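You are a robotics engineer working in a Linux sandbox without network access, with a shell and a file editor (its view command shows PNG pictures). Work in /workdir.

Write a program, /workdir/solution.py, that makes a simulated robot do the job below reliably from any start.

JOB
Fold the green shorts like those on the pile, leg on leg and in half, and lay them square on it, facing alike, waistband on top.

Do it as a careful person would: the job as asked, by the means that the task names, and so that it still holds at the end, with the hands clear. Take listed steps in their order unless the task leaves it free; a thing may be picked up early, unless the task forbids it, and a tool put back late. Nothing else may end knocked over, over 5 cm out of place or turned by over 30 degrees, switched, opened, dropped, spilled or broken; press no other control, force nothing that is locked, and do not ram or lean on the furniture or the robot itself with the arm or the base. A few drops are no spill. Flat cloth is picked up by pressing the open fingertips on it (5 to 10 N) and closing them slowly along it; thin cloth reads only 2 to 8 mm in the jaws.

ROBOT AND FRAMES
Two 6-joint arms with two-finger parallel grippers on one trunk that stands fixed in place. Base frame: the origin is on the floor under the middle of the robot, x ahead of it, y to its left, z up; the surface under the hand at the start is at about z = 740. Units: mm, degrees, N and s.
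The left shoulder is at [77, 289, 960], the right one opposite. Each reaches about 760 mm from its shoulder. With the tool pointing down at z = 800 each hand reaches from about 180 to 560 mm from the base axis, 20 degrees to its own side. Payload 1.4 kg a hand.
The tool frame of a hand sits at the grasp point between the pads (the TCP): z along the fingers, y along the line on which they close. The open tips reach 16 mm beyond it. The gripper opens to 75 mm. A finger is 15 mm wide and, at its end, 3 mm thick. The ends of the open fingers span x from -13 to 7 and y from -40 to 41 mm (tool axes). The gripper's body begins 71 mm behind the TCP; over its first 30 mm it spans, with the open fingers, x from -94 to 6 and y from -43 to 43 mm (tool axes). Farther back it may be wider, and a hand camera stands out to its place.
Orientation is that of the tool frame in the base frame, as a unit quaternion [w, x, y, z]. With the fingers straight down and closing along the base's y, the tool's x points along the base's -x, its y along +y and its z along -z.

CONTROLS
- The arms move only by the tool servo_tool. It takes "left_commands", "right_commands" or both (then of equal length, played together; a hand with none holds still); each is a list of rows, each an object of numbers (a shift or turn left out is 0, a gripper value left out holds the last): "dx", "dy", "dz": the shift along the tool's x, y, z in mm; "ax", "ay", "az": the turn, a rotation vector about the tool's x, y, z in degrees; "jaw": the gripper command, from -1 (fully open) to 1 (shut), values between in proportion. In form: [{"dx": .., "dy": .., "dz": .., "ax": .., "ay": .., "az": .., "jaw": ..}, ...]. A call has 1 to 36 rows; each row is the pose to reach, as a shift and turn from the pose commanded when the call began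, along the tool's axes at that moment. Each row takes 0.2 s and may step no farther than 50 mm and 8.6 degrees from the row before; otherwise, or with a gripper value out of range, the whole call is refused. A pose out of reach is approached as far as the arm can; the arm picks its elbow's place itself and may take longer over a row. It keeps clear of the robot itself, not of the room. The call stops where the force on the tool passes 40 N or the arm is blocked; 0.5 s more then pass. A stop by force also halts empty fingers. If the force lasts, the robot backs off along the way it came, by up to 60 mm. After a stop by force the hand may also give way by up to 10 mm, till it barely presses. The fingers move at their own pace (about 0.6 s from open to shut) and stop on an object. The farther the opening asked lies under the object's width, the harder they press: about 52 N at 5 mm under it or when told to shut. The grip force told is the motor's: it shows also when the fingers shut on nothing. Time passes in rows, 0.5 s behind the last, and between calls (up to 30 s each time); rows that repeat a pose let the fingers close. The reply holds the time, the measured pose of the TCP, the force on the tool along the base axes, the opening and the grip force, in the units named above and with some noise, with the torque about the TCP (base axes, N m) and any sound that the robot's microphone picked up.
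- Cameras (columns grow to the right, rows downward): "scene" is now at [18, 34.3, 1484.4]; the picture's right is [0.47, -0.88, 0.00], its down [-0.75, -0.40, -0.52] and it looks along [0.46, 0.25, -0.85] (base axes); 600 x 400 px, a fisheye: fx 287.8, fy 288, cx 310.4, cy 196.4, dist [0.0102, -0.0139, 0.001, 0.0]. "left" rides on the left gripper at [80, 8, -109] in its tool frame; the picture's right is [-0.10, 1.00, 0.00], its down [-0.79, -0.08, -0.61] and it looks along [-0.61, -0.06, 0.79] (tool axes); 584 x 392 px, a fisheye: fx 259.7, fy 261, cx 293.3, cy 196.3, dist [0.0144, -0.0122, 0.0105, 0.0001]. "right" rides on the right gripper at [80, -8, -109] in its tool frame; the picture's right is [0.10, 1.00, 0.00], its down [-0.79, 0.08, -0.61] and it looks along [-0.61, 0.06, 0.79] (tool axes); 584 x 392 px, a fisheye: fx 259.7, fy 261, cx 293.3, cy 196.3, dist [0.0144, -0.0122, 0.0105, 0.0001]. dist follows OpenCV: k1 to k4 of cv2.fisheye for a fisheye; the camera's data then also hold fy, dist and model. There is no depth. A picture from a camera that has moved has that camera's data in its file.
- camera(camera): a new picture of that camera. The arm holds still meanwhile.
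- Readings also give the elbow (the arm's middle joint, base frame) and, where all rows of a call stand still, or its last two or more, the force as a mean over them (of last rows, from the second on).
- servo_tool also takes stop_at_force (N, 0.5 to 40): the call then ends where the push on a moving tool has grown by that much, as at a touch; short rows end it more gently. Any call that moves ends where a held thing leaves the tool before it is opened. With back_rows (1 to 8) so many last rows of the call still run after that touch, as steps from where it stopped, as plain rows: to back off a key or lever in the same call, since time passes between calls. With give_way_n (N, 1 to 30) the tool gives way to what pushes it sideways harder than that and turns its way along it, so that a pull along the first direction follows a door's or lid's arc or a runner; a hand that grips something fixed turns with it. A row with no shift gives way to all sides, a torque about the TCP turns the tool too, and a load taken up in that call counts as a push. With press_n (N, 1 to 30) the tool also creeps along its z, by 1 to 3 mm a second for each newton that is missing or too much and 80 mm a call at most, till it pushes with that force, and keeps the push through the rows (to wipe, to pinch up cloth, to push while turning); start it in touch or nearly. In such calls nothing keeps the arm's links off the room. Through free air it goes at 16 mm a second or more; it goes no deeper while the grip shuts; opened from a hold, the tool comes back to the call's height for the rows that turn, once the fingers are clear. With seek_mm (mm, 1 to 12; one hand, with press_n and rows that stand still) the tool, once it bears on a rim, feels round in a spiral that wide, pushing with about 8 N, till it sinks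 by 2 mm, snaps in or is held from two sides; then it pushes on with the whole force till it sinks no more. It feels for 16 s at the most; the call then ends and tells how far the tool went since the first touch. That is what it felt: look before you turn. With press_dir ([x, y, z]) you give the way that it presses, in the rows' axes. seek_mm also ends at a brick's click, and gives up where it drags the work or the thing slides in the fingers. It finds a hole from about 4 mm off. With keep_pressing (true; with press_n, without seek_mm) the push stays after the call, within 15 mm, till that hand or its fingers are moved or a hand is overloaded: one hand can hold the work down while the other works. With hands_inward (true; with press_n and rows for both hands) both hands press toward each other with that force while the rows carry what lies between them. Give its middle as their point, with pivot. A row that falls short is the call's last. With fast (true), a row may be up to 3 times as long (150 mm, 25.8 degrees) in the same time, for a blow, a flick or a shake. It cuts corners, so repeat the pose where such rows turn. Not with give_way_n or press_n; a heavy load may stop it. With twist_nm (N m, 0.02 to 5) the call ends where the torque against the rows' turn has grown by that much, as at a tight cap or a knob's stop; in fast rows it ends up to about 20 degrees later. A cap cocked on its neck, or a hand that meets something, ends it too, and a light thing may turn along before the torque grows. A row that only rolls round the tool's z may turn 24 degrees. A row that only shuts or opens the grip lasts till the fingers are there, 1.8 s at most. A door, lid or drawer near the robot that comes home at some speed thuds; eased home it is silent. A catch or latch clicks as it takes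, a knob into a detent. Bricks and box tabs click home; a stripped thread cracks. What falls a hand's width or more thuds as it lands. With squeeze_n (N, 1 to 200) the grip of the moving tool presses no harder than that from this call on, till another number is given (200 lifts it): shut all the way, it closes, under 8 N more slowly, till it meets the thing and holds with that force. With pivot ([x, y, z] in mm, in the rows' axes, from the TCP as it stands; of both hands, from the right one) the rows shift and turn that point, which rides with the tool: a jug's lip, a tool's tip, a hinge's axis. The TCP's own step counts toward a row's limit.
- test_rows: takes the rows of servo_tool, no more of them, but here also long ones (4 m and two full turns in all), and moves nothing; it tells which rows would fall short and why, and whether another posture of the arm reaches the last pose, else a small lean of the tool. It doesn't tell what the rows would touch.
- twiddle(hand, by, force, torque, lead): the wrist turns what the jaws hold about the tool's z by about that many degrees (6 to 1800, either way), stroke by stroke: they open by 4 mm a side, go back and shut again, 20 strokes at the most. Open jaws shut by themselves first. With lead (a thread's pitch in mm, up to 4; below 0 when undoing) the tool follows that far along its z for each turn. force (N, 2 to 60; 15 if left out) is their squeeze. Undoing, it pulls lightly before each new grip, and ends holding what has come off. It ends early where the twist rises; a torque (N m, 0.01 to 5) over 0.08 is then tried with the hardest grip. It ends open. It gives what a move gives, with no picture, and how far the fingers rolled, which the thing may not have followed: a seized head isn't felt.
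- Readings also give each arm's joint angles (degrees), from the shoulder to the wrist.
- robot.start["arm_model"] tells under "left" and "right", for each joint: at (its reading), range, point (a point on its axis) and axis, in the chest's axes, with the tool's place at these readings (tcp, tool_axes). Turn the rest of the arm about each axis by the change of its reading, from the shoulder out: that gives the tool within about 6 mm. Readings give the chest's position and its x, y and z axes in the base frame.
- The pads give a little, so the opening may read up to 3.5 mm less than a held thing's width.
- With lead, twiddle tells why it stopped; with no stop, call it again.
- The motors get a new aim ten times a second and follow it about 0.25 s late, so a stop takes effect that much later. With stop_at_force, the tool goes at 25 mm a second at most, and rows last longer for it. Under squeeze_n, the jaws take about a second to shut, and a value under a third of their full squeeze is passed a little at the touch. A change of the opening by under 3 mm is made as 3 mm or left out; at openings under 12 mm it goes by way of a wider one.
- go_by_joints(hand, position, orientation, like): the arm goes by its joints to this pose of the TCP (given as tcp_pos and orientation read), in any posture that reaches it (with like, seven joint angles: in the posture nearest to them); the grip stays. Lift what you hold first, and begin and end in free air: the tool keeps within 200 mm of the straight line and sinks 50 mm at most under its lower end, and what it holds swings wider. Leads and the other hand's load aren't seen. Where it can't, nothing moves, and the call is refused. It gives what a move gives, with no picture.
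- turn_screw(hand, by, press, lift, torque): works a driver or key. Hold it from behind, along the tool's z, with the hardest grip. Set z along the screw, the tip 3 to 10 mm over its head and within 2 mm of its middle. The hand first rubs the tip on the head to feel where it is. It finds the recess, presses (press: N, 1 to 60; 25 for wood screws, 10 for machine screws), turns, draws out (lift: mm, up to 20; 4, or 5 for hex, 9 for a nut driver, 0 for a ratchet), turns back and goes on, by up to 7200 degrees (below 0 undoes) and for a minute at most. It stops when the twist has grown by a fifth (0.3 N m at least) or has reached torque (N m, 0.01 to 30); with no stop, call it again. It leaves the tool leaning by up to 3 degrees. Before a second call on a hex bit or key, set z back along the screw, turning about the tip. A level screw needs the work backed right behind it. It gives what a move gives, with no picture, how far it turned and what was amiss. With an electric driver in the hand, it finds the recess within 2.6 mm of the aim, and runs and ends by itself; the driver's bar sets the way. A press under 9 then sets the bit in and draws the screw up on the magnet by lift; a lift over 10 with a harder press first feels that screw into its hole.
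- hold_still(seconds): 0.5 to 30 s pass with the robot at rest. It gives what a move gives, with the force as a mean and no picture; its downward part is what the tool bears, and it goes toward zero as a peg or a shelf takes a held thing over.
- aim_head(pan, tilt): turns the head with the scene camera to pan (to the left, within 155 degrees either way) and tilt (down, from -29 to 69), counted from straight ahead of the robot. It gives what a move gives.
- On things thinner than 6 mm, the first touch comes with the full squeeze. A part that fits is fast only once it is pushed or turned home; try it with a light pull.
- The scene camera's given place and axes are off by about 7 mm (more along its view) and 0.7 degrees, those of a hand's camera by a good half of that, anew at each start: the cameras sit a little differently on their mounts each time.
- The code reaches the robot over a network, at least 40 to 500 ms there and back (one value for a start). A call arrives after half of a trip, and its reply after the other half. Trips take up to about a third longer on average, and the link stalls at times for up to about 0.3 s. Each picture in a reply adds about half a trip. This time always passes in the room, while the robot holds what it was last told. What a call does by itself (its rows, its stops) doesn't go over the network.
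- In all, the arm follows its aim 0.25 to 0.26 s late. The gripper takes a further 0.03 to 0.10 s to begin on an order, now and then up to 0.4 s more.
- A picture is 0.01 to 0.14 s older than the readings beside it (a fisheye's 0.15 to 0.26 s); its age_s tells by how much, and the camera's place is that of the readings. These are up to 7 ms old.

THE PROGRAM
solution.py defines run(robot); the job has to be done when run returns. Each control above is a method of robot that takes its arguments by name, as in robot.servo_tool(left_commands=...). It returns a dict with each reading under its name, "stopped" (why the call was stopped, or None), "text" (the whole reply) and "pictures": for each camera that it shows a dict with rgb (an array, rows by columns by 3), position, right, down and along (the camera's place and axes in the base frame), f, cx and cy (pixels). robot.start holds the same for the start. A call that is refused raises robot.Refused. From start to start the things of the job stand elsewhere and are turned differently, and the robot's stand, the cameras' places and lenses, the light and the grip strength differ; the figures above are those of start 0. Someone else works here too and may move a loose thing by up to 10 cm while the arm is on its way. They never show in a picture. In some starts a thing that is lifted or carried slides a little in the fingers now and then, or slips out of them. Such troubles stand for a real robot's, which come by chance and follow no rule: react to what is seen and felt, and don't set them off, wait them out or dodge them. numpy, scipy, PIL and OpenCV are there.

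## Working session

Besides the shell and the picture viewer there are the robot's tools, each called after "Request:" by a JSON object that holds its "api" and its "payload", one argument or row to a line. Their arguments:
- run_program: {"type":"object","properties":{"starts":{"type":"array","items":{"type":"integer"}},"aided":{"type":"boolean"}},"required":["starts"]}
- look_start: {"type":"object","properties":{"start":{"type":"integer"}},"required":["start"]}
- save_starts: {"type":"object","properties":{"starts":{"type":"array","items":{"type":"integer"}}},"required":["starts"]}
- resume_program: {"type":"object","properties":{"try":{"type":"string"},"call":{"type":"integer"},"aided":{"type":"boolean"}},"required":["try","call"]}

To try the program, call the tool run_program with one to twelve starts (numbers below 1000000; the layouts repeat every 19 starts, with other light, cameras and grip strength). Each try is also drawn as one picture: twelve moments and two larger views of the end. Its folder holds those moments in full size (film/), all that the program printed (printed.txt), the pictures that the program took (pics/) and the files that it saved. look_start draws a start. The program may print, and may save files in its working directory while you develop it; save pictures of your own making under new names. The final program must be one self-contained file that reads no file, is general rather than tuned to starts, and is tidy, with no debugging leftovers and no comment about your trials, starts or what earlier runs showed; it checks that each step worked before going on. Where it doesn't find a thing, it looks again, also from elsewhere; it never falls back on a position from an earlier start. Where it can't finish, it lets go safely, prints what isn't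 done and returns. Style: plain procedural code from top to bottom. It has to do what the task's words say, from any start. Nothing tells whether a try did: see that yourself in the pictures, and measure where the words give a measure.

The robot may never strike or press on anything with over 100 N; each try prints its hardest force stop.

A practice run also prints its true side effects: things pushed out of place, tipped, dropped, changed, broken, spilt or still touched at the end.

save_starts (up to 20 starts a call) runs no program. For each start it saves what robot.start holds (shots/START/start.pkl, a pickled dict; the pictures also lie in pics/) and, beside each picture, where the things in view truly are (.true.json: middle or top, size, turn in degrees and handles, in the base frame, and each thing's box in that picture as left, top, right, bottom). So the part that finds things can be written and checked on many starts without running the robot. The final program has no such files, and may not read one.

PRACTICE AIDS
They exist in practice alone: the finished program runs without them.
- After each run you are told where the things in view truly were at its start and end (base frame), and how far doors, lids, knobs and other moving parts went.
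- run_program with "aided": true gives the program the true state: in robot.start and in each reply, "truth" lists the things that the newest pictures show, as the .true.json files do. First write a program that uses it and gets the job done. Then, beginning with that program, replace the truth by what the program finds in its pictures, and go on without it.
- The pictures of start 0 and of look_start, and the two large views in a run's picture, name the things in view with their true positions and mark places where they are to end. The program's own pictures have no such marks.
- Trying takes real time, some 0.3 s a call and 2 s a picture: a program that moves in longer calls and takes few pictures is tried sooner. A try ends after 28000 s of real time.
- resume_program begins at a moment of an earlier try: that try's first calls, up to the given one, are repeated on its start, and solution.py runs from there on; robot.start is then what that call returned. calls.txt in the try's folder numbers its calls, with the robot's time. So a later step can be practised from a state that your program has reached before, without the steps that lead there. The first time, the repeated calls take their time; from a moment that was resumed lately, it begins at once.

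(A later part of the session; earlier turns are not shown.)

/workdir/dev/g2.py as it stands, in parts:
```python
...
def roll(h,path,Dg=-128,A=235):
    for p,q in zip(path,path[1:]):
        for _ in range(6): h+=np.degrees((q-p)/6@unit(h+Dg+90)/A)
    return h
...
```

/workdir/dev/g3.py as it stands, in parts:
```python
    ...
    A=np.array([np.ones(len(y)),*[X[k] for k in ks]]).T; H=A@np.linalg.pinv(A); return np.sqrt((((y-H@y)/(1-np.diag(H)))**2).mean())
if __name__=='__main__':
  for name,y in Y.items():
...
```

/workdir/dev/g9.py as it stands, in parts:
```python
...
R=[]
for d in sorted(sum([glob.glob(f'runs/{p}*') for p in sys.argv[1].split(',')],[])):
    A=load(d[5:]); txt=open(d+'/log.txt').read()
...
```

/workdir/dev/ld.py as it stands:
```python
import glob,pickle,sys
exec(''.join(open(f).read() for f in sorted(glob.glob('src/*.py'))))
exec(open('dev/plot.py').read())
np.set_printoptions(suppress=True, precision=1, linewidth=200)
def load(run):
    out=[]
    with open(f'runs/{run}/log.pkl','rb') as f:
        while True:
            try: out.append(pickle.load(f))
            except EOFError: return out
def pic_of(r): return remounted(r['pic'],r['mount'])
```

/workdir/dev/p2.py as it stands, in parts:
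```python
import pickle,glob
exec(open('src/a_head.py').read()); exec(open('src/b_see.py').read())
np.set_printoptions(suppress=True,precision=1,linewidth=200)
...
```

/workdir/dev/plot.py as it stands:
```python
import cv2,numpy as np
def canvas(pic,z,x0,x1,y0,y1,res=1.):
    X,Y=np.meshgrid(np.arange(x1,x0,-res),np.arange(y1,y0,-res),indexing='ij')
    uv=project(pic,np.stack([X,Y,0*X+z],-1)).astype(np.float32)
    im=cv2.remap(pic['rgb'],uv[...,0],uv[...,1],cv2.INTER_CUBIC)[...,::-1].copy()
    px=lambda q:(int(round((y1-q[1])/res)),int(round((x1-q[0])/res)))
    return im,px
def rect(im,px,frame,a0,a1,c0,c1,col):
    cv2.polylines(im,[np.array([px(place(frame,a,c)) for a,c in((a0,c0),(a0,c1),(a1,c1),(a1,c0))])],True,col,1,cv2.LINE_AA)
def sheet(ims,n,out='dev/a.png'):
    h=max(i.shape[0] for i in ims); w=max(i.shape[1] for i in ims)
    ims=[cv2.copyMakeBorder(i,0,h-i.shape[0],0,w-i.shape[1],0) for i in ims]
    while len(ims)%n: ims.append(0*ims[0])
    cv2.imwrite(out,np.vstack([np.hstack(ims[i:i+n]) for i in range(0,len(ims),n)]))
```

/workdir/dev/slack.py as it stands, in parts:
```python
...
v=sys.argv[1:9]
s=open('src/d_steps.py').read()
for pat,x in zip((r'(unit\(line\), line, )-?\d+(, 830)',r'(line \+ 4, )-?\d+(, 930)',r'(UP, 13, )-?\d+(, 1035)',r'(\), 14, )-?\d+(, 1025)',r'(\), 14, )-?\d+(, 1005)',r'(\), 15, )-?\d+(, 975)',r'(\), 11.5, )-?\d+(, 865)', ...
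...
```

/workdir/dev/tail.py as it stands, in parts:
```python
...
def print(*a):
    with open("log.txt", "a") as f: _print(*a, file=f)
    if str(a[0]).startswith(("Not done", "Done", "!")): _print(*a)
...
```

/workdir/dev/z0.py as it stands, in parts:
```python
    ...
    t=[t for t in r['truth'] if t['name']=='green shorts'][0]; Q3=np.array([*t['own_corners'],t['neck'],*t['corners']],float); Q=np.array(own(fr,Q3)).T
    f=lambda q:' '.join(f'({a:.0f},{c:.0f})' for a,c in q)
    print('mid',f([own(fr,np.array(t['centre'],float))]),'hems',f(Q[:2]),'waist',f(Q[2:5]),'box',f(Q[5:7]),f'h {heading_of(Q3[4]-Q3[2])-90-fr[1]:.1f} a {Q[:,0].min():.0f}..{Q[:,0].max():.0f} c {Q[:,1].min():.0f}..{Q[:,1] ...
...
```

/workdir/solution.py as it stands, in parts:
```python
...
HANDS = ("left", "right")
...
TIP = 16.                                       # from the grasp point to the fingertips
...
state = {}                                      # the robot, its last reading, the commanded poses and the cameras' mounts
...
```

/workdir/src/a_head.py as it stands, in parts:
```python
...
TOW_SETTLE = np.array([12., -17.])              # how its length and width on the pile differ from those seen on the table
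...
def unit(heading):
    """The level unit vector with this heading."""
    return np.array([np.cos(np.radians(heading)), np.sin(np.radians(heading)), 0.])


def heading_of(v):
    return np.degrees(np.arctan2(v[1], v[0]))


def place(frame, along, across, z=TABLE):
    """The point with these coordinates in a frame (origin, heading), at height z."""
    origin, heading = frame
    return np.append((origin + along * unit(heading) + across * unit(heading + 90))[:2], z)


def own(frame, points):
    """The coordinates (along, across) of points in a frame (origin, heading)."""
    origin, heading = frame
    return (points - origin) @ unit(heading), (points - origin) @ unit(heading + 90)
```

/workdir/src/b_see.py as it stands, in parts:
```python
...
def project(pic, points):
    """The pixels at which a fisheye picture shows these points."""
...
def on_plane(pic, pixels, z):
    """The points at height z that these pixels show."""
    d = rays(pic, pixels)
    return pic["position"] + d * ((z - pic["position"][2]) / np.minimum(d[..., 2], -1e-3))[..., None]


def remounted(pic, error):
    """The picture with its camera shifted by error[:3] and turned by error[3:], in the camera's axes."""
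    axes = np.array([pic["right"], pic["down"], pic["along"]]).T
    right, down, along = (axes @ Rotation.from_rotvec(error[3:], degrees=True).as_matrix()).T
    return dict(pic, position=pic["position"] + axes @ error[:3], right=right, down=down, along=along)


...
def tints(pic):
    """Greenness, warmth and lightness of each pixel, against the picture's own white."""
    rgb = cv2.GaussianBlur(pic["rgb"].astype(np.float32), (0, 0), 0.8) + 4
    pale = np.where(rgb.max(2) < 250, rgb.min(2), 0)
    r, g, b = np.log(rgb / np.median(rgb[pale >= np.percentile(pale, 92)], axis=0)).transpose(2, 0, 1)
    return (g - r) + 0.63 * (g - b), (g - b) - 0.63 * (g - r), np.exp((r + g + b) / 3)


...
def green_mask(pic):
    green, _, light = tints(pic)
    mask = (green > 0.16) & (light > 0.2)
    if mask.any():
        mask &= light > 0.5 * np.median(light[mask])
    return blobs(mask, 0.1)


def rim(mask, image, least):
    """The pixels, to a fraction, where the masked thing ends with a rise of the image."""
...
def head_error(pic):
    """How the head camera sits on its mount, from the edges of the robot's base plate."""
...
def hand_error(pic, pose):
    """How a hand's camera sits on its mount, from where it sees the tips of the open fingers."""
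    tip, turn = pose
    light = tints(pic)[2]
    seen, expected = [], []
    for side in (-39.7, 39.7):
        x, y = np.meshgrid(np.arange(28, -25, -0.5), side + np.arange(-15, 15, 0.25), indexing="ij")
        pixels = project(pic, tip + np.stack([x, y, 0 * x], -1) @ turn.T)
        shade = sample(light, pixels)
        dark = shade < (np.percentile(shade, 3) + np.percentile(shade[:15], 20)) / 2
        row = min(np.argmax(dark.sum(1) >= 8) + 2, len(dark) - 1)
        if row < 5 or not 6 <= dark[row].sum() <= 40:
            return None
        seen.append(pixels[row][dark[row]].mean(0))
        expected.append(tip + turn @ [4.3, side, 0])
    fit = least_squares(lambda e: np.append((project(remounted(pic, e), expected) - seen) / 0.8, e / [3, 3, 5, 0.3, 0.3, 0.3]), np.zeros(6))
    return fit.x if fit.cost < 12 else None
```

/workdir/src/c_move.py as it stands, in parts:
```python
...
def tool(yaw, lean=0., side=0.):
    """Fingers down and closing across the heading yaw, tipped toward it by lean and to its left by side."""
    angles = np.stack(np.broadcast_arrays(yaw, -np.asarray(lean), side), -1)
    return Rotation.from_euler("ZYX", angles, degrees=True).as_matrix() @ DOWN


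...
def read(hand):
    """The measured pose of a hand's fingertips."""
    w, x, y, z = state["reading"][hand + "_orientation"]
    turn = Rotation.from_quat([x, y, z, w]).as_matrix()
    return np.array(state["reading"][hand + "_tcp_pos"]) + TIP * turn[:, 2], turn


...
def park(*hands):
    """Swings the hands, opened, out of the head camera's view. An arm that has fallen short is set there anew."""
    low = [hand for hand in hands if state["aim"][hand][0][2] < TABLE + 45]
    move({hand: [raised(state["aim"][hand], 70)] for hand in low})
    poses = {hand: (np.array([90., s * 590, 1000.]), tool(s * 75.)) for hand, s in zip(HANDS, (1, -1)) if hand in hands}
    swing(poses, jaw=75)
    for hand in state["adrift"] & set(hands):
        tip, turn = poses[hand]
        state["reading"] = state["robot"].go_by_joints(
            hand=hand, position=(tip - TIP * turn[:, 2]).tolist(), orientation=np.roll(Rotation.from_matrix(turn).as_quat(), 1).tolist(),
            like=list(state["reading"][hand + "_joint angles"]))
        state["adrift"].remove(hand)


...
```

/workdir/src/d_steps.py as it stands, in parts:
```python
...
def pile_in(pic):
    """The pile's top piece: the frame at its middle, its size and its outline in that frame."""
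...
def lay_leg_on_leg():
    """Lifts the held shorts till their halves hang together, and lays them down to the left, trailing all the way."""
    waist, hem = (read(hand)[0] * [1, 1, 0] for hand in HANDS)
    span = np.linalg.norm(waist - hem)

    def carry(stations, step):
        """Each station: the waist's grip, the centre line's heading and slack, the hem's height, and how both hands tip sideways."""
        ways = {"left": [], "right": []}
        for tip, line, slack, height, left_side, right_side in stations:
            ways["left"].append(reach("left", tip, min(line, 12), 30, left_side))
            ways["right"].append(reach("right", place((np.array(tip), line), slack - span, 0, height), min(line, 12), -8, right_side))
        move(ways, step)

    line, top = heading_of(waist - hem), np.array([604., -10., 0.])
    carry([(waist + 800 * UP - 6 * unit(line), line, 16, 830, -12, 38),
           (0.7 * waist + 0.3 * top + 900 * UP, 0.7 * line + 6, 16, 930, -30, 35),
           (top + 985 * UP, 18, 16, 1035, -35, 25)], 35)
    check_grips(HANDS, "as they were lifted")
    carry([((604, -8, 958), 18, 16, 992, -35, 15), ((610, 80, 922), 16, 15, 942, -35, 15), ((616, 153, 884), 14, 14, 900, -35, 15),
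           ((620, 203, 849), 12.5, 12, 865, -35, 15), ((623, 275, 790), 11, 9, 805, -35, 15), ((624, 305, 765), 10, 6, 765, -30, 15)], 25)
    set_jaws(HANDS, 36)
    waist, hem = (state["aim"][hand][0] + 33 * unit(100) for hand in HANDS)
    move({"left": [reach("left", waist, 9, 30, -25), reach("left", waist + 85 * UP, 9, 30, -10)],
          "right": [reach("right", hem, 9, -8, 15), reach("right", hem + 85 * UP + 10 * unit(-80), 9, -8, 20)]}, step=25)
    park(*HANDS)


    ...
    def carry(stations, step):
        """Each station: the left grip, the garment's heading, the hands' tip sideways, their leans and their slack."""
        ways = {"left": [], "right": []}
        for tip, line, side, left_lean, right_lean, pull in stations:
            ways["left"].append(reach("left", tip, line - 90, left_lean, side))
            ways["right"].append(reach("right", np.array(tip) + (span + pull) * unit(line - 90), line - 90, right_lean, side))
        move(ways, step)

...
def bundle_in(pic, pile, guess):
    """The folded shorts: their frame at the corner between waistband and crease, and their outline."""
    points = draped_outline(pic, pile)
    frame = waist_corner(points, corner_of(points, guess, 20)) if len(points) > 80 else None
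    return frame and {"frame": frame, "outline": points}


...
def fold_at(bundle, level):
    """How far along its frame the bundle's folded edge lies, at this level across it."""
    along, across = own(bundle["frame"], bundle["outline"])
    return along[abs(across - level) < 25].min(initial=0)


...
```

```bash
cd /workdir; python3 - <<'E'
def sub(p,pairs):
    s=open(p).read()
    for a,b in pairs:
        assert s.count(a)==1,(a,s.count(a))
        s=s.replace(a,b)
    open(p,'w').write(s)
sub('src/b_see.py',[("""    fit = least_squares(lambda e: np.append((project(remounted(pic, e), expected) - seen) / 0.8, e / [3, 3, 5, 0.3, 0.3, 0.3]), np.zeros(6))
""","""    fit = least_squares(lambda e: np.append((project(remounted(pic, e), expected) - seen) / 0.8,
                                            e / [3, 3, 5, 0.3, 0.3, 0.3]), np.zeros(6))
""")])
sub('src/c_move.py',[("""            hand=hand, position=(tip - TIP * turn[:, 2]).tolist(), orientation=np.roll(Rotation.from_matrix(turn).as_quat(), 1).tolist(),
            like=list(state["reading"][hand + "_joint angles"]))
""","""            hand=hand, position=(tip - TIP * turn[:, 2]).tolist(),
            orientation=np.roll(Rotation.from_matrix(turn).as_quat(), 1).tolist(), like=list(state["reading"][hand + "_joint angles"]))
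""")])
sub('src/d_steps.py',[("""    carry([((604, -8, 958), 18, 16, 992, -35, 15), ((610, 80, 922), 16, 15, 942, -35, 15), ((616, 153, 884), 14, 14, 900, -35, 15),
           ((620, 203, 849), 12.5, 12, 865, -35, 15), ((623, 275, 790), 11, 9, 805, -35, 15), ((624, 305, 765), 10, 6, 765, -30, 15)], 25)
""","""    carry([((604, -8, 958), 18, 16, 992, -35, 15), ((610, 80, 922), 16, 15, 942, -35, 15),
           ((616, 153, 884), 14, 14, 900, -35, 15), ((620, 203, 849), 12.5, 12, 865, -35, 15),
           ((623, 275, 790), 11, 9, 805, -35, 15), ((624, 305, 765), 10, 6, 765, -30, 15)], 25)
""")])
E
python3 dev/build.py final; awk 'length>135{print FILENAME": "FNR": "length": "$0}' solution.py
cat > dev/g13.py <<'E'
# swing must give the same rows as before
exec(open('dev/ld.py').read())
import types
old={}; exec(''.join(open(f).read() for f in sorted(glob.glob('/tmp/src_093/*.py'))),old)
out=[]
for ns in (old,globals()):
    ns['state']['aim']={'left':(np.array([320.,92,938]),tool(0.)),'right':(np.array([350.,-181,938]),tool(0.))}
    ns['move']=lambda ways,**k:out.append(ways) or True
    ns['swing']({'left':(np.array([90.,590,1000]),tool(75.)),'right':(np.array([400.,100,850]),tool(-70.,-30))})
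print(all(np.allclose(a[0],b[0]) and np.allclose(a[1],b[1]) for h in HANDS for a,b in zip(out[0][h],out[1][h])),[len(o['left']) for o in out])
E
python3 dev/g13.py; python3 dev/g6.py | tail -3; cp -r src /tmp/src_094
```

```text
True [11, 11]
  plan 27.8 [-139. -115.] ()
tow 12 [ 352. -895.    0.] 25.3 left 0
let go {'right': array([-19.5, -10.3,   0. ])}
```

Request:
{"api": "run_program", "payload": {
  "starts": [209,210,211,212,213,215,217,218,219,221,225,226],
  "aided": false
}}

```text
start 209: the program ran to its end; ended at 260 s after 131 calls; force stops 0; side effects: none; picture: runs/094_start209/film.png
truly, at the start (base frame, mm): green shorts middle [463.0, 15.0, 743.0], its own corners (two of the hem, then the upper outer ends) [[242.0, 344.0, 746.0], [209.0, -289.0, 746.0], [694.0, -196.0, 747.0], [714.0, 197.0, 751.0]], the middle of its top edge [705.0, 2.0, 742.0], 100% lying open; folded beige shorts middle [399.0, -588.0, 764.0], turned -78.0 degrees; folded blue shorts middle [394.0, -583.0, 748.0], turned -81.0 degrees
truly, at the end (base frame, mm): green shorts middle [379.0, -566.0, 781.0], its own corners (two of the hem, then the upper outer ends) [[508.0, -702.0, 776.0], [476.0, -713.0, 774.0], [540.0, -569.0, 796.0], [529.0, -585.0, 773.0]], the middle of its top edge [493.0, -410.0, 773.0], 32% lying open; folded beige shorts middle [399.0, -588.0, 764.0], turned -78.0 degrees; folded blue shorts middle [394.0, -583.0, 748.0], turned -81.0 degrees
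truly, parts that move: radio volume knob turns from 0 (shut) to 270 (open) degrees: 0 at the start, 0 to 0 on the way, 0 at the end; radio tuning knob turns from 0 (shut) to 270 (open) degrees: 0 at the start, 0 to 0 on the way, 0 at the end
Not done: the shorts are not square on the pile: their edges lie [ -6.   4.  27. -26.] mm beyond it (far, near, left, right)

start 210: the program ran to its end; ended at 338 s after 158 calls; force stops 0; side effects: none; picture: runs/094_start210/film.png
truly, at the start (base frame, mm): green shorts middle [528.0, -65.0, 743.0], its own corners (two of the hem, then the upper outer ends) [[272.0, 237.0, 746.0], [309.0, -396.0, 747.0], [781.0, -249.0, 747.0], [757.0, 143.0, 751.0]], the middle of its top edge [770.0, -51.0, 742.0], 100% lying open; folded beige shorts middle [385.0, -619.0, 764.0], turned -82.0 degrees; folded blue shorts middle [379.0, -616.0, 748.0], turned -84.0 degrees
truly, at the end (base frame, mm): green shorts middle [348.0, -607.0, 780.0], its own corners (two of the hem, then the upper outer ends) [[418.0, -769.0, 788.0], [408.0, -781.0, 763.0], [515.0, -639.0, 797.0], [517.0, -609.0, 775.0]], the middle of its top edge [482.0, -452.0, 784.0], 33% lying open; folded beige shorts middle [385.0, -619.0, 764.0], turned -82.0 degrees; folded blue shorts middle [379.0, -616.0, 748.0], turned -84.0 degrees
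truly, parts that move: radio volume knob turns from 0 (shut) to 270 (open) degrees: 0 at the start, 0 to 0 on the way, 0 at the end; radio tuning knob turns from 0 (shut) to 270 (open) degrees: 0 at the start, 0 to 0 on the way, 0 at the end
Not done: the shorts are not square on the pile: their edges lie [-14.  26.  24.  -6.] mm beyond it (far, near, left, right)

start 211: the program ran to its end; ended at 258 s after 131 calls; force stops 0; side effects: none; picture: runs/094_start211/film.png
truly, at the start (base frame, mm): green shorts middle [458.0, 16.0, 743.0], its own corners (two of the hem, then the upper outer ends) [[170.0, 288.0, 746.0], [277.0, -337.0, 746.0], [729.0, -139.0, 747.0], [663.0, 248.0, 751.0]], the middle of its top edge [697.0, 56.0, 742.0], 100% lying open
truly, at the end (base frame, mm): green shorts middle [388.0, -628.0, 781.0], its own corners (two of the hem, then the upper outer ends) [[468.0, -794.0, 790.0], [446.0, -811.0, 773.0], [539.0, -676.0, 798.0], [537.0, -662.0, 775.0]], the middle of its top edge [530.0, -485.0, 780.0], 33% lying open; folded beige shorts middle [407.0, -654.0, 764.0], turned -92.0 degrees; folded blue shorts middle [399.0, -652.0, 748.0], turned -95.0 degrees
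truly, parts that move: radio volume knob turns from 0 (shut) to 270 (open) degrees: 0 at the start, 0 to 0 on the way, 0 at the end; radio tuning knob turns from 0 (shut) to 270 (open) degrees: 0 at the start, 0 to 0 on the way, 0 at the end
Not done: the shorts are not square on the pile: their edges lie [-14.  11.  28. -12.] mm beyond it (far, near, left, right)

start 212: the program ran to its end; ended at 281 s after 146 calls; force stops 0; side effects: none; picture: runs/094_start212/film.png
truly, at the start (base frame, mm): green shorts middle [488.0, 39.0, 743.0], its own corners (two of the hem, then the upper outer ends) [[299.0, 387.0, 747.0], [207.0, -240.0, 747.0], [698.0, -192.0, 747.0], [755.0, 197.0, 751.0]], the middle of its top edge [727.0, 4.0, 742.0], 100% lying open
truly, at the end (base frame, mm): green shorts middle [399.0, -599.0, 781.0], its own corners (two of the hem, then the upper outer ends) [[531.0, -742.0, 784.0], [510.0, -745.0, 772.0], [553.0, -615.0, 801.0], [548.0, -591.0, 774.0]], the middle of its top edge [503.0, -437.0, 782.0], 32% lying open; folded beige shorts middle [420.0, -612.0, 764.0], turned -77.0 degrees; folded blue shorts middle [414.0, -606.0, 748.0], turned -79.0 degrees
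truly, parts that move: radio volume knob turns from 0 (shut) to 270 (open) degrees: 0 at the start, 0 to 0 on the way, 0 at the end; radio tuning knob turns from 0 (shut) to 270 (open) degrees: 0 at the start, 0 to 0 on the way, 0 at the end
Not done: the shorts are not square on the pile: their edges lie [-13.   5.  26.  -5.] mm beyond it (far, near, left, right)

start 213: the program ran to its end; ended at 297 s after 133 calls; force stops 0; side effects: none; picture: runs/094_start213/film.png
truly, at the start (base frame, mm): green shorts middle [506.0, 32.0, 743.0], its own corners (two of the hem, then the upper outer ends) [[250.0, 335.0, 746.0], [287.0, -298.0, 746.0], [759.0, -152.0, 747.0], [735.0, 240.0, 751.0]], the middle of its top edge [748.0, 46.0, 742.0], 100% lying open
truly, at the end (base frame, mm): green shorts middle [344.0, -508.0, 781.0], its own corners (two of the hem, then the upper outer ends) [[420.0, -683.0, 788.0], [412.0, -687.0, 767.0], [502.0, -546.0, 795.0], [508.0, -519.0, 778.0]], the middle of its top edge [472.0, -354.0, 789.0], 32% lying open; folded beige shorts middle [368.0, -527.0, 764.0], turned -85.0 degrees; folded blue shorts middle [361.0, -526.0, 748.0], turned -87.0 degrees
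truly, parts that move: radio volume knob turns from 0 (shut) to 270 (open) degrees: 0 at the start, 0 to 0 on the way, 0 at the end; radio tuning knob turns from 0 (shut) to 270 (open) degrees: 0 at the start, 0 to 0 on the way, 0 at the end
Done: the shorts lie folded on the pile.

start 215: the program ran to its end; ended at 266 s after 130 calls; force stops 0; side effects: none; picture: runs/094_start215/film.png
truly, at the start (base frame, mm): green shorts middle [460.0, 23.0, 743.0], its own corners (two of the hem, then the upper outer ends) [[205.0, 326.0, 746.0], [240.0, -307.0, 746.0], [712.0, -162.0, 747.0], [690.0, 230.0, 751.0]], the middle of its top edge [702.0, 36.0, 742.0], 100% lying open; folded beige shorts middle [395.0, -586.0, 764.0], turned -104.0 degrees; folded blue shorts middle [394.0, -575.0, 748.0], turned -107.0 degrees
truly, at the end (base frame, mm): green shorts middle [386.0, -557.0, 781.0], its own corners (two of the hem, then the upper outer ends) [[444.0, -728.0, 783.0], [408.0, -743.0, 773.0], [517.0, -644.0, 797.0], [522.0, -624.0, 774.0]], the middle of its top edge [551.0, -456.0, 783.0], 32% lying open; folded beige shorts middle [395.0, -586.0, 764.0], turned -104.0 degrees; folded blue shorts middle [394.0, -575.0, 748.0], turned -107.0 degrees
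truly, parts that move: radio tuning knob turns from 0 (shut) to 270 (open) degrees: 0 at the start, 0 to 0 on the way, 0 at the end; radio volume knob turns from 0 (shut) to 270 (open) degrees: 0 at the start, 0 to 0 on the way, 0 at the end
Done: the shorts lie folded on the pile.

start 217: the program ran to its end; ended at 247 s after 133 calls; force stops 0; side effects: none; picture: runs/094_start217/film.png
truly, at the start (base frame, mm): green shorts middle [532.0, 133.0, 743.0], its own corners (two of the hem, then the upper outer ends) [[308.0, 460.0, 746.0], [281.0, -173.0, 746.0], [765.0, -76.0, 747.0], [781.0, 317.0, 751.0]], the middle of its top edge [774.0, 123.0, 742.0], 100% lying open
truly, at the end (base frame, mm): green shorts middle [433.0, -510.0, 781.0], its own corners (two of the hem, then the upper outer ends) [[549.0, -662.0, 766.0], [514.0, -667.0, 774.0], [589.0, -522.0, 798.0], [588.0, -542.0, 779.0]], the middle of its top edge [550.0, -359.0, 774.0], 31% lying open; folded beige shorts middle [448.0, -530.0, 764.0], turned -81.0 degrees; folded blue shorts middle [442.0, -526.0, 748.0], turned -84.0 degrees
truly, parts that move: radio volume knob turns from 0 (shut) to 270 (open) degrees: 0 at the start, 0 to 0 on the way, 0 at the end; radio tuning knob turns from 0 (shut) to 270 (open) degrees: 0 at the start, 0 to 0 on the way, 0 at the end
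Done: the shorts lie folded on the pile.

start 218: the program ran to its end; ended at 258 s after 131 calls; force stops 0; side effects: none; picture: runs/094_start218/film.png
truly, at the start (base frame, mm): green shorts middle [459.0, -46.0, 743.0], its own corners (two of the hem, then the upper outer ends) [[257.0, 295.0, 746.0], [188.0, -335.0, 746.0], [678.0, -269.0, 747.0], [720.0, 122.0, 751.0]], the middle of its top edge [700.0, -72.0, 742.0], 100% lying open; folded beige shorts middle [405.0, -728.0, 764.0], turned -64.0 degrees; folded blue shorts middle [387.0, -715.0, 748.0], turned -67.0 degrees
truly, at the end (base frame, mm): green shorts middle [378.0, -720.0, 781.0], its own corners (two of the hem, then the upper outer ends) [[521.0, -828.0, 784.0], [505.0, -852.0, 773.0], [545.0, -686.0, 796.0], [533.0, -678.0, 774.0]], the middle of its top edge [441.0, -525.0, 778.0], 33% lying open; folded beige shorts middle [405.0, -728.0, 764.0], turned -64.0 degrees; folded blue shorts middle [387.0, -715.0, 748.0], turned -67.0 degrees
truly, parts that move: radio volume knob turns from 0 (shut) to 270 (open) degrees: 0 at the start, 0 to 0 on the way, 0 at the end; radio tuning knob turns from 0 (shut) to 270 (open) degrees: 0 at the start, 0 to 0 on the way, 0 at the end
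Not done: the shorts are not square on the pile: their edges lie [-4.  5. 35. -7.] mm beyond it (far, near, left, right)

start 219: the program ran to its end; ended at 281 s after 138 calls; force stops 0; side effects: none; picture: runs/094_start219/film.png
truly, at the start (base frame, mm): green shorts middle [490.0, -35.0, 743.0], its own corners (two of the hem, then the upper outer ends) [[199.0, 234.0, 746.0], [313.0, -390.0, 746.0], [763.0, -187.0, 747.0], [692.0, 199.0, 751.0]], the middle of its top edge [728.0, 8.0, 742.0], 100% lying open
truly, at the end (base frame, mm): green shorts middle [397.0, -663.0, 781.0], its own corners (two of the hem, then the upper outer ends) [[536.0, -773.0, 789.0], [519.0, -794.0, 773.0], [559.0, -652.0, 804.0], [553.0, -651.0, 776.0]], the middle of its top edge [479.0, -483.0, 777.0], 31% lying open; folded beige shorts middle [424.0, -669.0, 764.0], turned -65.0 degrees; folded blue shorts middle [406.0, -656.0, 748.0], turned -68.0 degrees
truly, parts that move: radio volume knob turns from 0 (shut) to 270 (open) degrees: 0 at the start, 0 to 0 on the way, 0 at the end; radio tuning knob turns from 0 (shut) to 270 (open) degrees: 0 at the start, 0 to 0 on the way, 0 at the end
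Done: the shorts lie folded on the pile.

start 221: the program ran to its end; ended at 269 s after 127 calls; force stops 0; side effects: none; picture: runs/094_start221/film.png
truly, at the start (base frame, mm): green shorts middle [512.0, 118.0, 743.0], its own corners (two of the hem, then the upper outer ends) [[214.0, 379.0, 746.0], [344.0, -241.0, 746.0], [789.0, -27.0, 747.0], [708.0, 357.0, 751.0]], the middle of its top edge [749.0, 167.0, 742.0], 100% lying open
truly, at the end (base frame, mm): green shorts middle [491.0, -495.0, 781.0], its own corners (two of the hem, then the upper outer ends) [[584.0, -661.0, 760.0], [552.0, -664.0, 772.0], [634.0, -524.0, 808.0], [640.0, -527.0, 778.0]], the middle of its top edge [616.0, -342.0, 777.0], 30% lying open
truly, parts that move: radio volume knob turns from 0 (shut) to 270 (open) degrees: 0 at the start, 0 to 0 on the way, 0 at the end; radio tuning knob turns from 0 (shut) to 270 (open) degrees: 0 at the start, 0 to 0 on the way, 0 at the end
Done: the shorts lie folded on the pile.

start 225: the program ran to its end; ended at 326 s after 135 calls; force stops 0; side effects: none; picture: runs/094_start225/film.png
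truly, at the start (base frame, mm): green shorts middle [473.0, -1.0, 743.0], its own corners (two of the hem, then the upper outer ends) [[229.0, 311.0, 746.0], [242.0, -323.0, 746.0], [719.0, -194.0, 747.0], [710.0, 198.0, 751.0]], the middle of its top edge [715.0, 4.0, 742.0], 100% lying open
truly, at the end (base frame, mm): green shorts middle [397.0, -632.0, 781.0], its own corners (two of the hem, then the upper outer ends) [[516.0, -761.0, 789.0], [498.0, -773.0, 766.0], [562.0, -634.0, 803.0], [560.0, -627.0, 775.0]], the middle of its top edge [497.0, -457.0, 778.0], 31% lying open; folded beige shorts middle [425.0, -628.0, 764.0], turned -68.0 degrees; folded blue shorts middle [410.0, -617.0, 748.0], turned -71.0 degrees
truly, parts that move: radio volume knob turns from 0 (shut) to 270 (open) degrees: 0 at the start, 0 to 0 on the way, 0 at the end; radio tuning knob turns from 0 (shut) to 270 (open) degrees: 0 at the start, 0 to 0 on the way, 0 at the end
Done: the shorts lie folded on the pile.

start 226: the program ran to its end; ended at 263 s after 136 calls; force stops 0; side effects: none; picture: runs/094_start226/film.png
truly, at the start (base frame, mm): green shorts middle [439.0, 90.0, 743.0], its own corners (two of the hem, then the upper outer ends) [[184.0, 393.0, 746.0], [219.0, -240.0, 746.0], [691.0, -95.0, 747.0], [669.0, 298.0, 751.0]], the middle of its top edge [681.0, 103.0, 742.0], 100% lying open
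truly, at the end (base frame, mm): green shorts middle [441.0, -477.0, 781.0], its own corners (two of the hem, then the upper outer ends) [[498.0, -651.0, 779.0], [464.0, -663.0, 758.0], [582.0, -545.0, 801.0], [585.0, -535.0, 772.0]], the middle of its top edge [603.0, -358.0, 779.0], 32% lying open
truly, parts that move: radio volume knob turns from 0 (shut) to 270 (open) degrees: 0 at the start, 0 to 0 on the way, 0 at the end; radio tuning knob turns from 0 (shut) to 270 (open) degrees: 0 at the start, 0 to 0 on the way, 0 at the end
Done: the shorts lie folded on the pile.
```

```bash
cd /workdir; ls runs/094_start209 runs/094_start209/pics | head -70; cat runs/094_start209/pics/*scene.json | head -c 900; tail -30 runs/094_start209/calls.txt | cut -c1-200
```

```text
runs/094_start209:
calls.txt
film
film.png
pics
printed.txt
solution.py

runs/094_start209/pics:
000_left.json
000_left.png
000_right.json
000_right.png
000_scene.json
000_scene.png
004_scene.json
004_scene.png
005_scene.json
005_scene.png
008_left.json
008_left.png
009_left.json
009_left.png
015_left.json
015_left.png
024_scene.json
024_scene.png
027_right.json
027_right.png
028_right.json
028_right.png
036_right.json
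036_right.png
047_right.json
047_right.png
052_right.json
052_right.png
054_right.json
054_right.png
057_left.json
057_left.png
075_scene.json
075_scene.png
087_scene.json
087_scene.png
095_scene.json
095_scene.png
096_scene.json
096_scene.png
123_scene.json
123_scene.png
125_scene.json
125_scene.png
127_scene.json
127_scene.png
129_scene.json
129_scene.png
131_scene.json
131_scene.png
133_scene.json
133_scene.png
138_scene.json
138_scene.png
140_scene.json
140_scene.png
142_scene.json
142_scene.png
146_scene.json
146_scene.png
156_scene.json
{"position": [17.5, 40.8, 1487.4], "right": [0.5408, -0.8412, 0.0], "down": [-0.6985, -0.4491, -0.5572], "along": [0.4687, 0.3013, -0.8304], "f": 287.8, "cx": 310.4, "cy": 196.4, "fy": 288.0, "dist": [0.0102, -0.0139, 0.001, 0.0], "model": "fisheye", "age_s": 0.236}{"position": [27.2, 0.1, 1485.0], "right": [0.0008, -1.0, 0.0], "down": [-0.8481, -0.0007, -0.5298], "along": [0.5298, 0.0004, -0.8481], "f": 287.8, "cx": 310.4, "cy": 196.4, "fy": 288.0, "dist": [0.0102, -0.0139, 0.001, 0.0], "model": "fisheye", "age_s": 0.216}{"position": [27.3, 0.1, 1485.0], "right": [0.0008, -1.0, 0.0], "down": [-0.8481, -0.0007, -0.5298], "along": [0.5298, 0.0004, -0.8481], "f": 287.8, "cx": 310.4, "cy": 196.4, "fy": 288.0, "dist": [0.0102, -0.0139, 0.001, 0.0], "model": "fisheye", "age_s": 0.226}{"position": [27.2, 0.1, 1485.0], "right": [0.0008, -1.0, 0.0], "down": [-0.8481, -0.0007, -0.5298], "along": 102 209.8 s servo_tool
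103 210.0 s camera
104 212.9 s servo_tool
105 213.1 s camera
106 215.4 s servo_tool
107 215.6 s camera
108 217.5 s servo_tool
109 217.6 s camera
110 219.1 s servo_tool
111 220.2 s servo_tool
112 221.4 s servo_tool
113 222.6 s servo_tool
114 222.8 s camera
115 223.9 s servo_tool
116 224.1 s camera
117 225.2 s servo_tool
118 225.4 s camera
119 226.7 s servo_tool
120 228.2 s servo_tool
121 230.3 s servo_tool
122 230.5 s camera
123 233.8 s servo_tool
124 241.7 s servo_tool
125 244.4 s servo_tool
126 247.5 s servo_tool
127 255.6 s servo_tool
128 256.4 s servo_tool
129 258.9 s servo_tool
130 259.1 s camera
131 260.1 s servo_tool
```

```bash
cd /workdir; cat > dev/ends.txt <<'E'
094_start209 379 -566  508 -702 476 -713 540 -569 529 -585  493 -410
094_start210 348 -607  418 -769 408 -781 515 -639 517 -609  482 -452
094_start211 388 -628  468 -794 446 -811 539 -676 537 -662  530 -485
094_start212 399 -599  531 -742 510 -745 553 -615 548 -591  503 -437
094_start213 344 -508  420 -683 412 -687 502 -546 508 -519  472 -354
094_start215 386 -557  444 -728 408 -743 517 -644 522 -624  551 -456
094_start217 433 -510  549 -662 514 -667 589 -522 588 -542  550 -359
094_start218 378 -720  521 -828 505 -852 545 -686 533 -678  441 -525
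094_start219 397 -663  536 -773 519 -794 559 -652 553 -651  479 -483
094_start221 491 -495  584 -661 552 -664 634 -524 640 -527  616 -342
094_start225 397 -632  516 -761 498 -773 562 -634 560 -627  497 -457
094_start226 441 -477  498 -651 464 -663 582 -545 585 -535  603 -358
E
cat > dev/fu.py <<'E'
# fu.py RUNPREFIX ncols : end state of runs without a log, from their pictures and dev/ends.txt
exec(open('dev/ld.py').read())
import json,os
from PIL import Image
def rd(f):
    j=json.load(open(f[:-4]+'.json')); p={k:np.array(v) if isinstance(v,list) else v for k,v in j.items()}; p['rgb']=np.array(Image.open(f).convert('RGB')); return p
if not os.path.exists('dev/piles.pkl'):
    P={}
    for d in sorted(glob.glob('runs/089*')+glob.glob('runs/090*')+glob.glob('runs/093*')):
        T={t['name']:t for q in load(d[5:]) for t in q['truth'] or []}
        b=max([t for k,t in T.items() if k.startswith('folded')],key=lambda t:t['centre'][2]); P[int(d.split('start')[1])%19]=(np.array(b['centre'],float)*[1,1,0],b['yaw']+90)
    pickle.dump(P,open('dev/piles.pkl','wb'))
P=pickle.load(open('dev/piles.pkl','rb'))
ENDS={l.split()[0]:np.c_[np.array(l.split()[1:],float).reshape(-1,2),np.zeros(6)] for l in open('dev/ends.txt')}
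def scenes(d):
    F=sorted(glob.glob(d+'/pics/*scene.png')); e=head_error(rd(F[1])); return [remounted(rd(f),e) for f in F[1:]]
if __name__=='__main__' and len(sys.argv)>2:
  ims=[]; n=int(sys.argv[2]); S=[]
  for d in sorted(sum([glob.glob(f'runs/{p}*') for p in sys.argv[1].split(',')],[])):
    fr=P[int(d.split('start')[1])%19]; pic=scenes(d)[-1]; c=fr[0]
    im,px=canvas(pic,782,c[0]-220,c[0]+220,c[1]-230,c[1]+230,460/(1900//n))
    im=np.clip(im*(215/np.percentile(im,90)),0,255).astype(np.uint8)
    rect(im,px,fr,-139,139,-158.5,158.5,(255,0,255))
    E=ENDS[d[5:]]
    for q,col in zip(E[1:],[(255,0,0),(0,0,255),(0,0,255),(255,0,0),(0,255,255)]): cv2.circle(im,px(q),3,col,1,cv2.LINE_AA)
    Q=np.array(own(fr,E)).T; f=lambda q:' '.join(f'({a:.0f},{c:.0f})' for a,c in q)
    a,c=own(fr,on_plane(pic,rim(green_mask(pic),-tints(pic)[0],0.2),780))
    edges=np.array([Q[3:,0].max()-139,-a.min()-5-139,max(Q[5,1],c.max()-14)-158.5,-Q[1:3,1].min()-158.5]); S.append([*Q[0],*Q[5],*edges])
    print(d[5:],'mid',f(Q[:1]),'hems',f(Q[1:3]),'waist',f(Q[3:]),f'seen a {a.min():.0f}..{a.max():.0f} c {c.min():.0f}..{c.max():.0f} edges',edges.round(),'size',(edges[::2]+edges[1::2]).round())
    cv2.putText(im,d[5:],(4,14),0,0.5,(0,0,255),1); ims.append(im)
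  print(np.mean(S,0),np.std(S,0,ddof=1)); sheet(ims,n)
E
python3 dev/fu.py 094 6
```

```text
094_start209 mid (-15,25) hems (83,-135) (49,-139) waist (142,-12) (128,-25) (129,154) seen a -142..144 c -128..181 edges [  3.  -2.   9. -19.] size [  1. -10.]
094_start210 mid (-35,17) hems (12,-153) (0,-164) waist (126,-38) (132,-8) (119,152) seen a -164..134 c -156..176 edges [-7. 20.  4.  5.] size [13.  9.]
094_start211 mid (-20,25) hems (66,-138) (44,-156) waist (133,-17) (130,-3) (117,173) seen a -145..142 c -146..182 edges [-6.  1. 15. -3.] size [-5. 12.]
094_start212 mid (-18,17) hems (79,-152) (58,-150) waist (129,-33) (129,-8) (120,152) seen a -144..133 c -150..180 edges [-10.  -0.   8.  -7.] size [-10.   1.]
094_start213 mid (-22,21) hems (38,-160) (30,-163) waist (132,-31) (140,-4) (119,163) seen a -148..143 c -160..175 edges [1. 4. 5. 5.] size [ 6. 10.]
094_start215 mid (-16,26) hems (82,-126) (51,-149) waist (132,-27) (132,-6) (120,164) seen a -144..141 c -142..177 edges [-7.  0.  5. -9.] size [-6. -4.]
094_start217 mid (-12,22) hems (79,-146) (44,-146) waist (141,-14) (136,-34) (127,153) seen a -139..147 c -135..177 edges [  2.  -5.   4. -12.] size [-4. -8.]
094_start218 mid (-21,19) hems (60,-141) (36,-155) waist (144,-24) (137,-11) (121,167) seen a -148..145 c -157..189 edges [ 5.  4. 16. -3.] size [ 9. 13.]
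094_start219 mid (-22,17) hems (58,-142) (33,-153) waist (130,-42) (125,-38) (128,145) seen a -147..134 c -146..162 edges [ -9.   3. -11.  -5.] size [ -6. -16.]
094_start221 mid (-9,14) hems (67,-161) (34,-160) waist (131,-30) (136,-33) (132,153) seen a -145..144 c -151..164 edges [-3.  1. -5.  2.] size [-1. -3.]
094_start225 mid (-27,7) hems (35,-157) (13,-162) waist (125,-57) (126,-50) (131,132) seen a -159..132 c -161..147 edges [ -8.  15. -25.   3.] size [  7. -22.]
094_start226 mid (2,7) hems (71,-162) (37,-177) waist (147,-51) (149,-41) (155,137) seen a -139..158 c -155..149 edges [ 16.  -5. -21.  18.] size [11. -3.]
[-17.9  18.1 126.5 153.7  -1.9   3.1   0.3  -2.1] [ 9.3  6.4 10.3 12.   7.6  7.4 13.3  9.8]
```

View /workdir/dev/a.png

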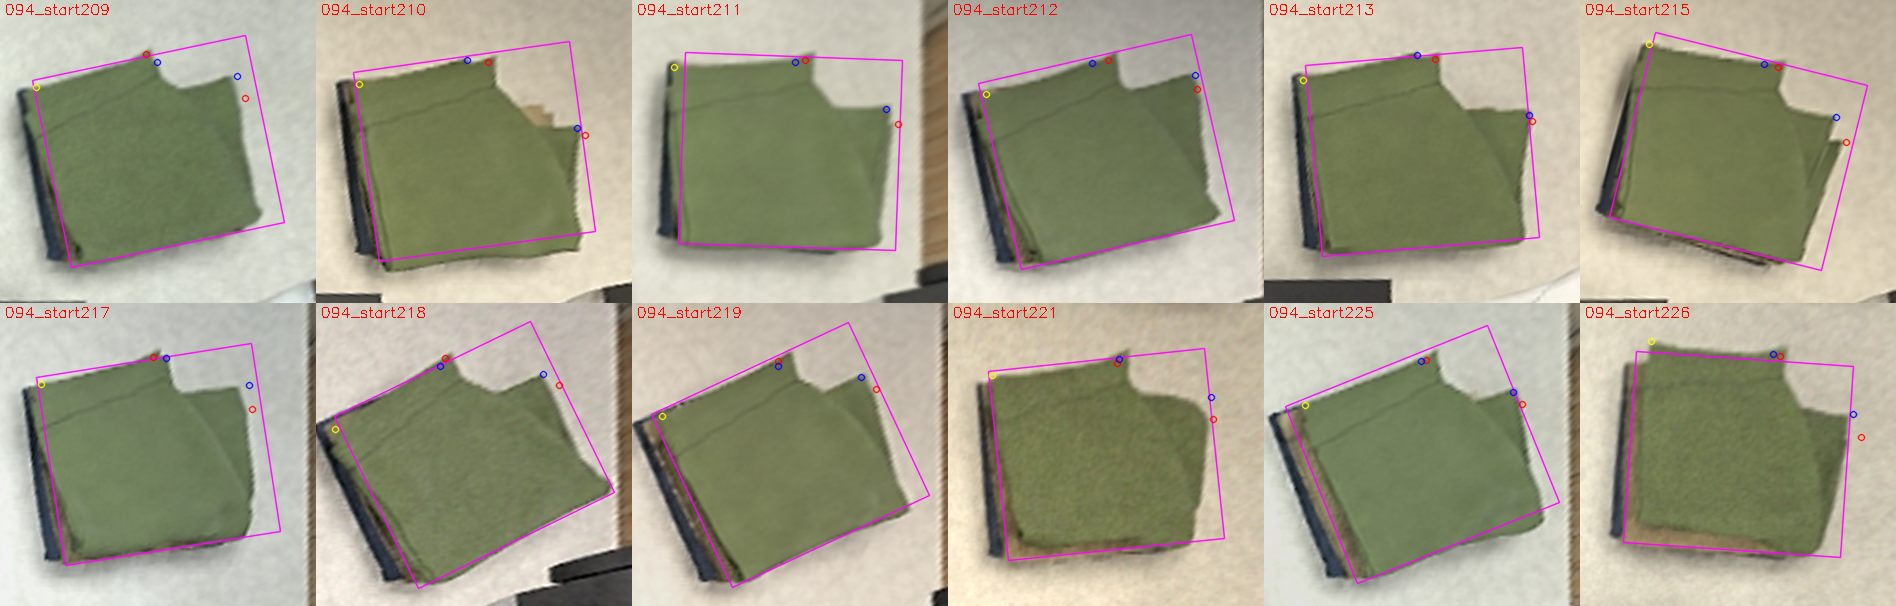

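```bash
cd /workdir; cat > dev/fv.py <<'E'
import sys; pre=sys.argv[1]; sys.argv=sys.argv[:1]
exec(open('dev/fu.py').read())
for d in sorted(glob.glob(f'runs/{pre}*')):
    fr=P[int(d.split('start')[1])%19]; S=scenes(d)
    F=sorted(glob.glob(d+'/pics/*scene.png'))[1:]; N=[int(os.path.basename(f)[:3]) for f in F]
    k=max(i for i in range(len(N)-1) if N[i+1]-N[i]>18 and i<len(N)-6)  # look before the second fold
    pile=pile_in(S[k-1]); B=bundle_in(S[k+1],pile,18)
    size=np.array([-np.median([fold_at(B, level) for level in range(-30, -200, -20)]),-np.percentile(own(B['frame'],B['outline'])[1],1)])
    tc=np.clip(size+TOW_SETTLE,np.array([pile['length'],pile['width']])-30,np.array([pile['length'],pile['width']])+30)/2
    j=[i for i in range(k+1,len(N)-1) if N[i+1]-N[i]>3][0]
    out=[]
    for pic in S[j:-1]:
        f=bundle_in(pic,pile,fr[1]+3)['frame']; m=place(f,*-tc,0); dg,pp=own((pile['frame'][0],pile['frame'][1]-128),m)
        out.append(f"d{dg:4.0f} p{pp:4.0f} h{f[1]-pile['frame'][1]:4.1f}")
    print(d[5:],size.round(),' | '.join(out))
E
python3 dev/fv.py 094; python3 dev/fv.py 093
```

```text
094_start209 [264. 312.] d-121 p -19 h-0.6 | d -17 p  -6 h 3.8 | d  -4 p  -9 h 1.6 | d  -3 p  -7 h 2.5 | d  -3 p  -6 h 3.2
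094_start210 [272. 325.] d-155 p -12 h 7.4 | d -22 p  -1 h10.0 | d   6 p -11 h 3.9 | d   5 p -12 h 3.6
094_start211 [261. 323.] d-128 p -25 h 1.2 | d -14 p -14 h 3.8 | d  -1 p -13 h 5.4 | d  -1 p -13 h 5.1
094_start212 [261. 313.] d-160 p -17 h 4.8 | d -18 p -11 h 3.8 | d   2 p -13 h 3.1 | d   2 p -12 h 3.2
094_start213 [268. 322.] d-149 p  -9 h 1.6 | d -19 p  -6 h 5.6 | d  -1 p  -8 h 4.2 | d  -1 p  -8 h 4.2
094_start215 [261. 315.] d-133 p  -4 h 2.7 | d  -7 p -11 h 5.2 | d  -2 p -11 h 5.5 | d  -2 p -10 h 5.8
094_start217 [270. 310.] d-135 p  -9 h-15.0 | d -18 p  -5 h 4.4 | d  -6 p  -8 h 4.7 | d  -2 p  -8 h 5.0 | d  -2 p  -9 h 4.7
094_start218 [270. 315.] d-131 p -32 h 2.2 | d  -2 p  -8 h 3.4 | d  -2 p  -8 h 3.6
094_start219 [263. 313.] d-122 p -21 h-1.7 | d -20 p  -2 h 3.4 | d   7 p  -4 h 0.6 | d   6 p  -5 h 0.5
094_start221 [254. 314.] d-124 p  23 h 9.6 | d  -6 p  -2 h 3.9 | d  -5 p  -2 h 4.3 | d   1 p  -2 h 4.8 | d   0 p  -2 h 4.7
094_start225 [257. 314.] d-122 p -11 h-3.0 | d -16 p   9 h 2.9 | d -13 p   8 h 3.0 | d  16 p   4 h 0.1 | d  16 p   4 h-0.3
094_start226 [257. 323.] d-118 p  26 h-3.3 | d -12 p  12 h-3.6 | d   1 p  13 h-3.0 | d   0 p  14 h-2.8
093_start157 [256. 312.] d-115 p   1 h 1.4 | d -14 p  -6 h 4.8 | d  -1 p  -7 h 5.8 | d  -2 p  -8 h 5.6
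093_start159 [266. 314.] d-130 p -19 h-5.7 | d -15 p   2 h 5.1 | d   3 p  -4 h 2.0 | d   2 p  -4 h 1.7
093_start161 [270. 313.] d-136 p -17 h-3.7 | d -10 p  13 h 3.7 | d  -3 p  14 h 3.2 | d  -0 p  15 h 3.2
093_start162 [264. 312.] d-128 p -18 h 0.9 | d -15 p   0 h 5.2 | d  -6 p  -0 h 4.2 | d  -1 p  -1 h 3.3
093_start163 [272. 304.] d-123 p  -8 h 5.6 | d -21 p   1 h 1.7 | d  -2 p  -1 h 3.2 | d  -2 p  -0 h 3.5
093_start164 [246. 324.] d-153 p  16 h18.3 | d  -6 p  -7 h 2.5 | d  -6 p  -7 h 3.1 | d  -0 p  -9 h 3.8
093_start165 [256. 319.] d-156 p  11 h 6.7 | d -13 p  -4 h 3.8 | d  -2 p  -5 h 2.9 | d  -1 p  -5 h 2.8
093_start166 [269. 310.] d-128 p  -9 h-10.3 | d -16 p   9 h 0.4 | d  -0 p   8 h 1.0 | d   0 p   7 h 0.4
093_start167 [263. 308.] d-169 p -15 h 3.8 | d -11 p  -5 h 2.8 | d  -3 p  -5 h 2.7 | d  -3 p  -5 h 2.7
093_start168 [249. 308.] d-122 p -23 h-4.5 | d -23 p  -5 h 6.0 | d -12 p  -9 h 4.2 | d  -9 p  -7 h 4.6
093_start170 [258. 313.] d-116 p -35 h-12.9 | d -18 p  -3 h 7.5 | d  -2 p  -5 h 5.5 | d  -2 p  -5 h 5.3
093_start180 [265. 306.] d-143 p -16 h-0.5 | d  -5 p   4 h 3.9 | d  -0 p   3 h 3.1 | d  -1 p   3 h 3.5
```

```bash
cd /workdir; cat > dev/h2.py <<'E'
import sys; sys.argv.append('x')
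exec(open('dev/g2.py').read())
S=[]
for r in D:
    L=r['L'][:r['k']+2]; L=[l for i,l in enumerate(L) if i==0 or np.linalg.norm(l['tip']-L[i-1]['tip'])>5]
    for i,(a,b) in enumerate(zip(L,L[1:])):
        path=[a['tip'],*[p for n,p in r['moves'] if a['n']<n<b['n']]]
        st=(heading_of(b['tip']-a['tip'])-(a['F'][1]+b['F'][1])/2+128+180)%360-180
        S.append(dict(d=r['d'],i=i,back=len(L)-2-i,a=a,b=b,path=path,st=st,left=np.linalg.norm((r['b']['tip']-(a['tip']+b['tip'])/2)[:2]),gp=np.array(own(a['F'],a['tip']))@unit(-38)[:2]))
pickle.dump(S,open('dev/h2.pkl','wb'))
def fit(sel,name,gp=False):
    f=lambda v:[s['b']['F'][1]-roll(s['a']['F'][1],s['path'],v[0]+(v[2]*(s['gp']+45) if gp else 0),v[1]) for s in sel]
    o=least_squares(f,[-128,235,0],x_scale=[5,30,.2],loss='soft_l1',f_scale=2); r0=np.array(f([-128,235,0]))
    print(f'{name:22s} n {len(sel):3d} st {np.mean([s["st"] for s in sel]):4.0f}±{np.std([s["st"] for s in sel]):2.0f} D {o.x[0]:.1f} A {o.x[1]:.0f} gp {o.x[2]:.2f} rms {np.sqrt((r0**2).mean()):.1f} (mean {r0.mean():.1f}) -> {np.std(o.fun):.1f}')
for gp in (False,True):
    fit([s for s in S if s['i']==0],'first',gp)
    for lo,hi in ((450,900),(350,450),(270,350),(200,270),(120,200),(0,120)): fit([s for s in S if s['i']>0 and lo<=s['left']<hi],f'left {lo}-{hi}',gp)
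    fit([s for s in S if s['i']>0 and s['left']>270],'far',gp)
E
python3 dev/h2.py
```

```text
first                  n  40 st   49±11 D -119.1 A 184 gp 0.00 rms 3.8 (mean 2.3) -> 1.6
left 450-900           n  12 st   -0± 7 D -118.8 A 175 gp 0.00 rms 6.1 (mean -5.5) -> 2.3
left 350-450           n  43 st  -12±26 D -113.2 A 223 gp 0.00 rms 6.4 (mean -5.7) -> 2.6
left 270-350           n  37 st  -39±20 D -123.5 A 200 gp 0.00 rms 5.6 (mean -4.1) -> 3.8
left 200-270           n  35 st  -38±16 D -132.6 A 178 gp 0.00 rms 3.5 (mean -2.2) -> 1.9
left 120-200           n  35 st  -26±23 D -127.0 A 193 gp 0.00 rms 2.3 (mean -1.6) -> 1.2
left 0-120             n  40 st    1±11 D -132.3 A 242 gp 0.00 rms 3.2 (mean 1.9) -> 2.6
far                    n  92 st  -21±27 D -115.0 A 218 gp 0.00 rms 6.0 (mean -5.0) -> 3.2
first                  n  40 st   49±11 D -119.2 A 184 gp -0.01 rms 3.8 (mean 2.3) -> 1.6
left 450-900           n  12 st   -0± 7 D -117.5 A 200 gp 0.37 rms 6.1 (mean -5.5) -> 2.2
left 350-450           n  43 st  -12±26 D -112.6 A 221 gp 0.24 rms 6.4 (mean -5.7) -> 2.6
left 270-350           n  37 st  -39±20 D -121.3 A 203 gp 0.45 rms 5.6 (mean -4.1) -> 3.7
left 200-270           n  35 st  -38±16 D -131.9 A 179 gp 0.08 rms 3.5 (mean -2.2) -> 1.9
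left 120-200           n  35 st  -26±23 D -126.1 A 193 gp 0.22 rms 2.3 (mean -1.6) -> 1.2
left 0-120             n  40 st    1±11 D -131.9 A 233 gp 0.12 rms 3.2 (mean 1.9) -> 2.6
far                    n  92 st  -21±27 D -114.6 A 217 gp 0.29 rms 6.0 (mean -5.0) -> 3.1
```

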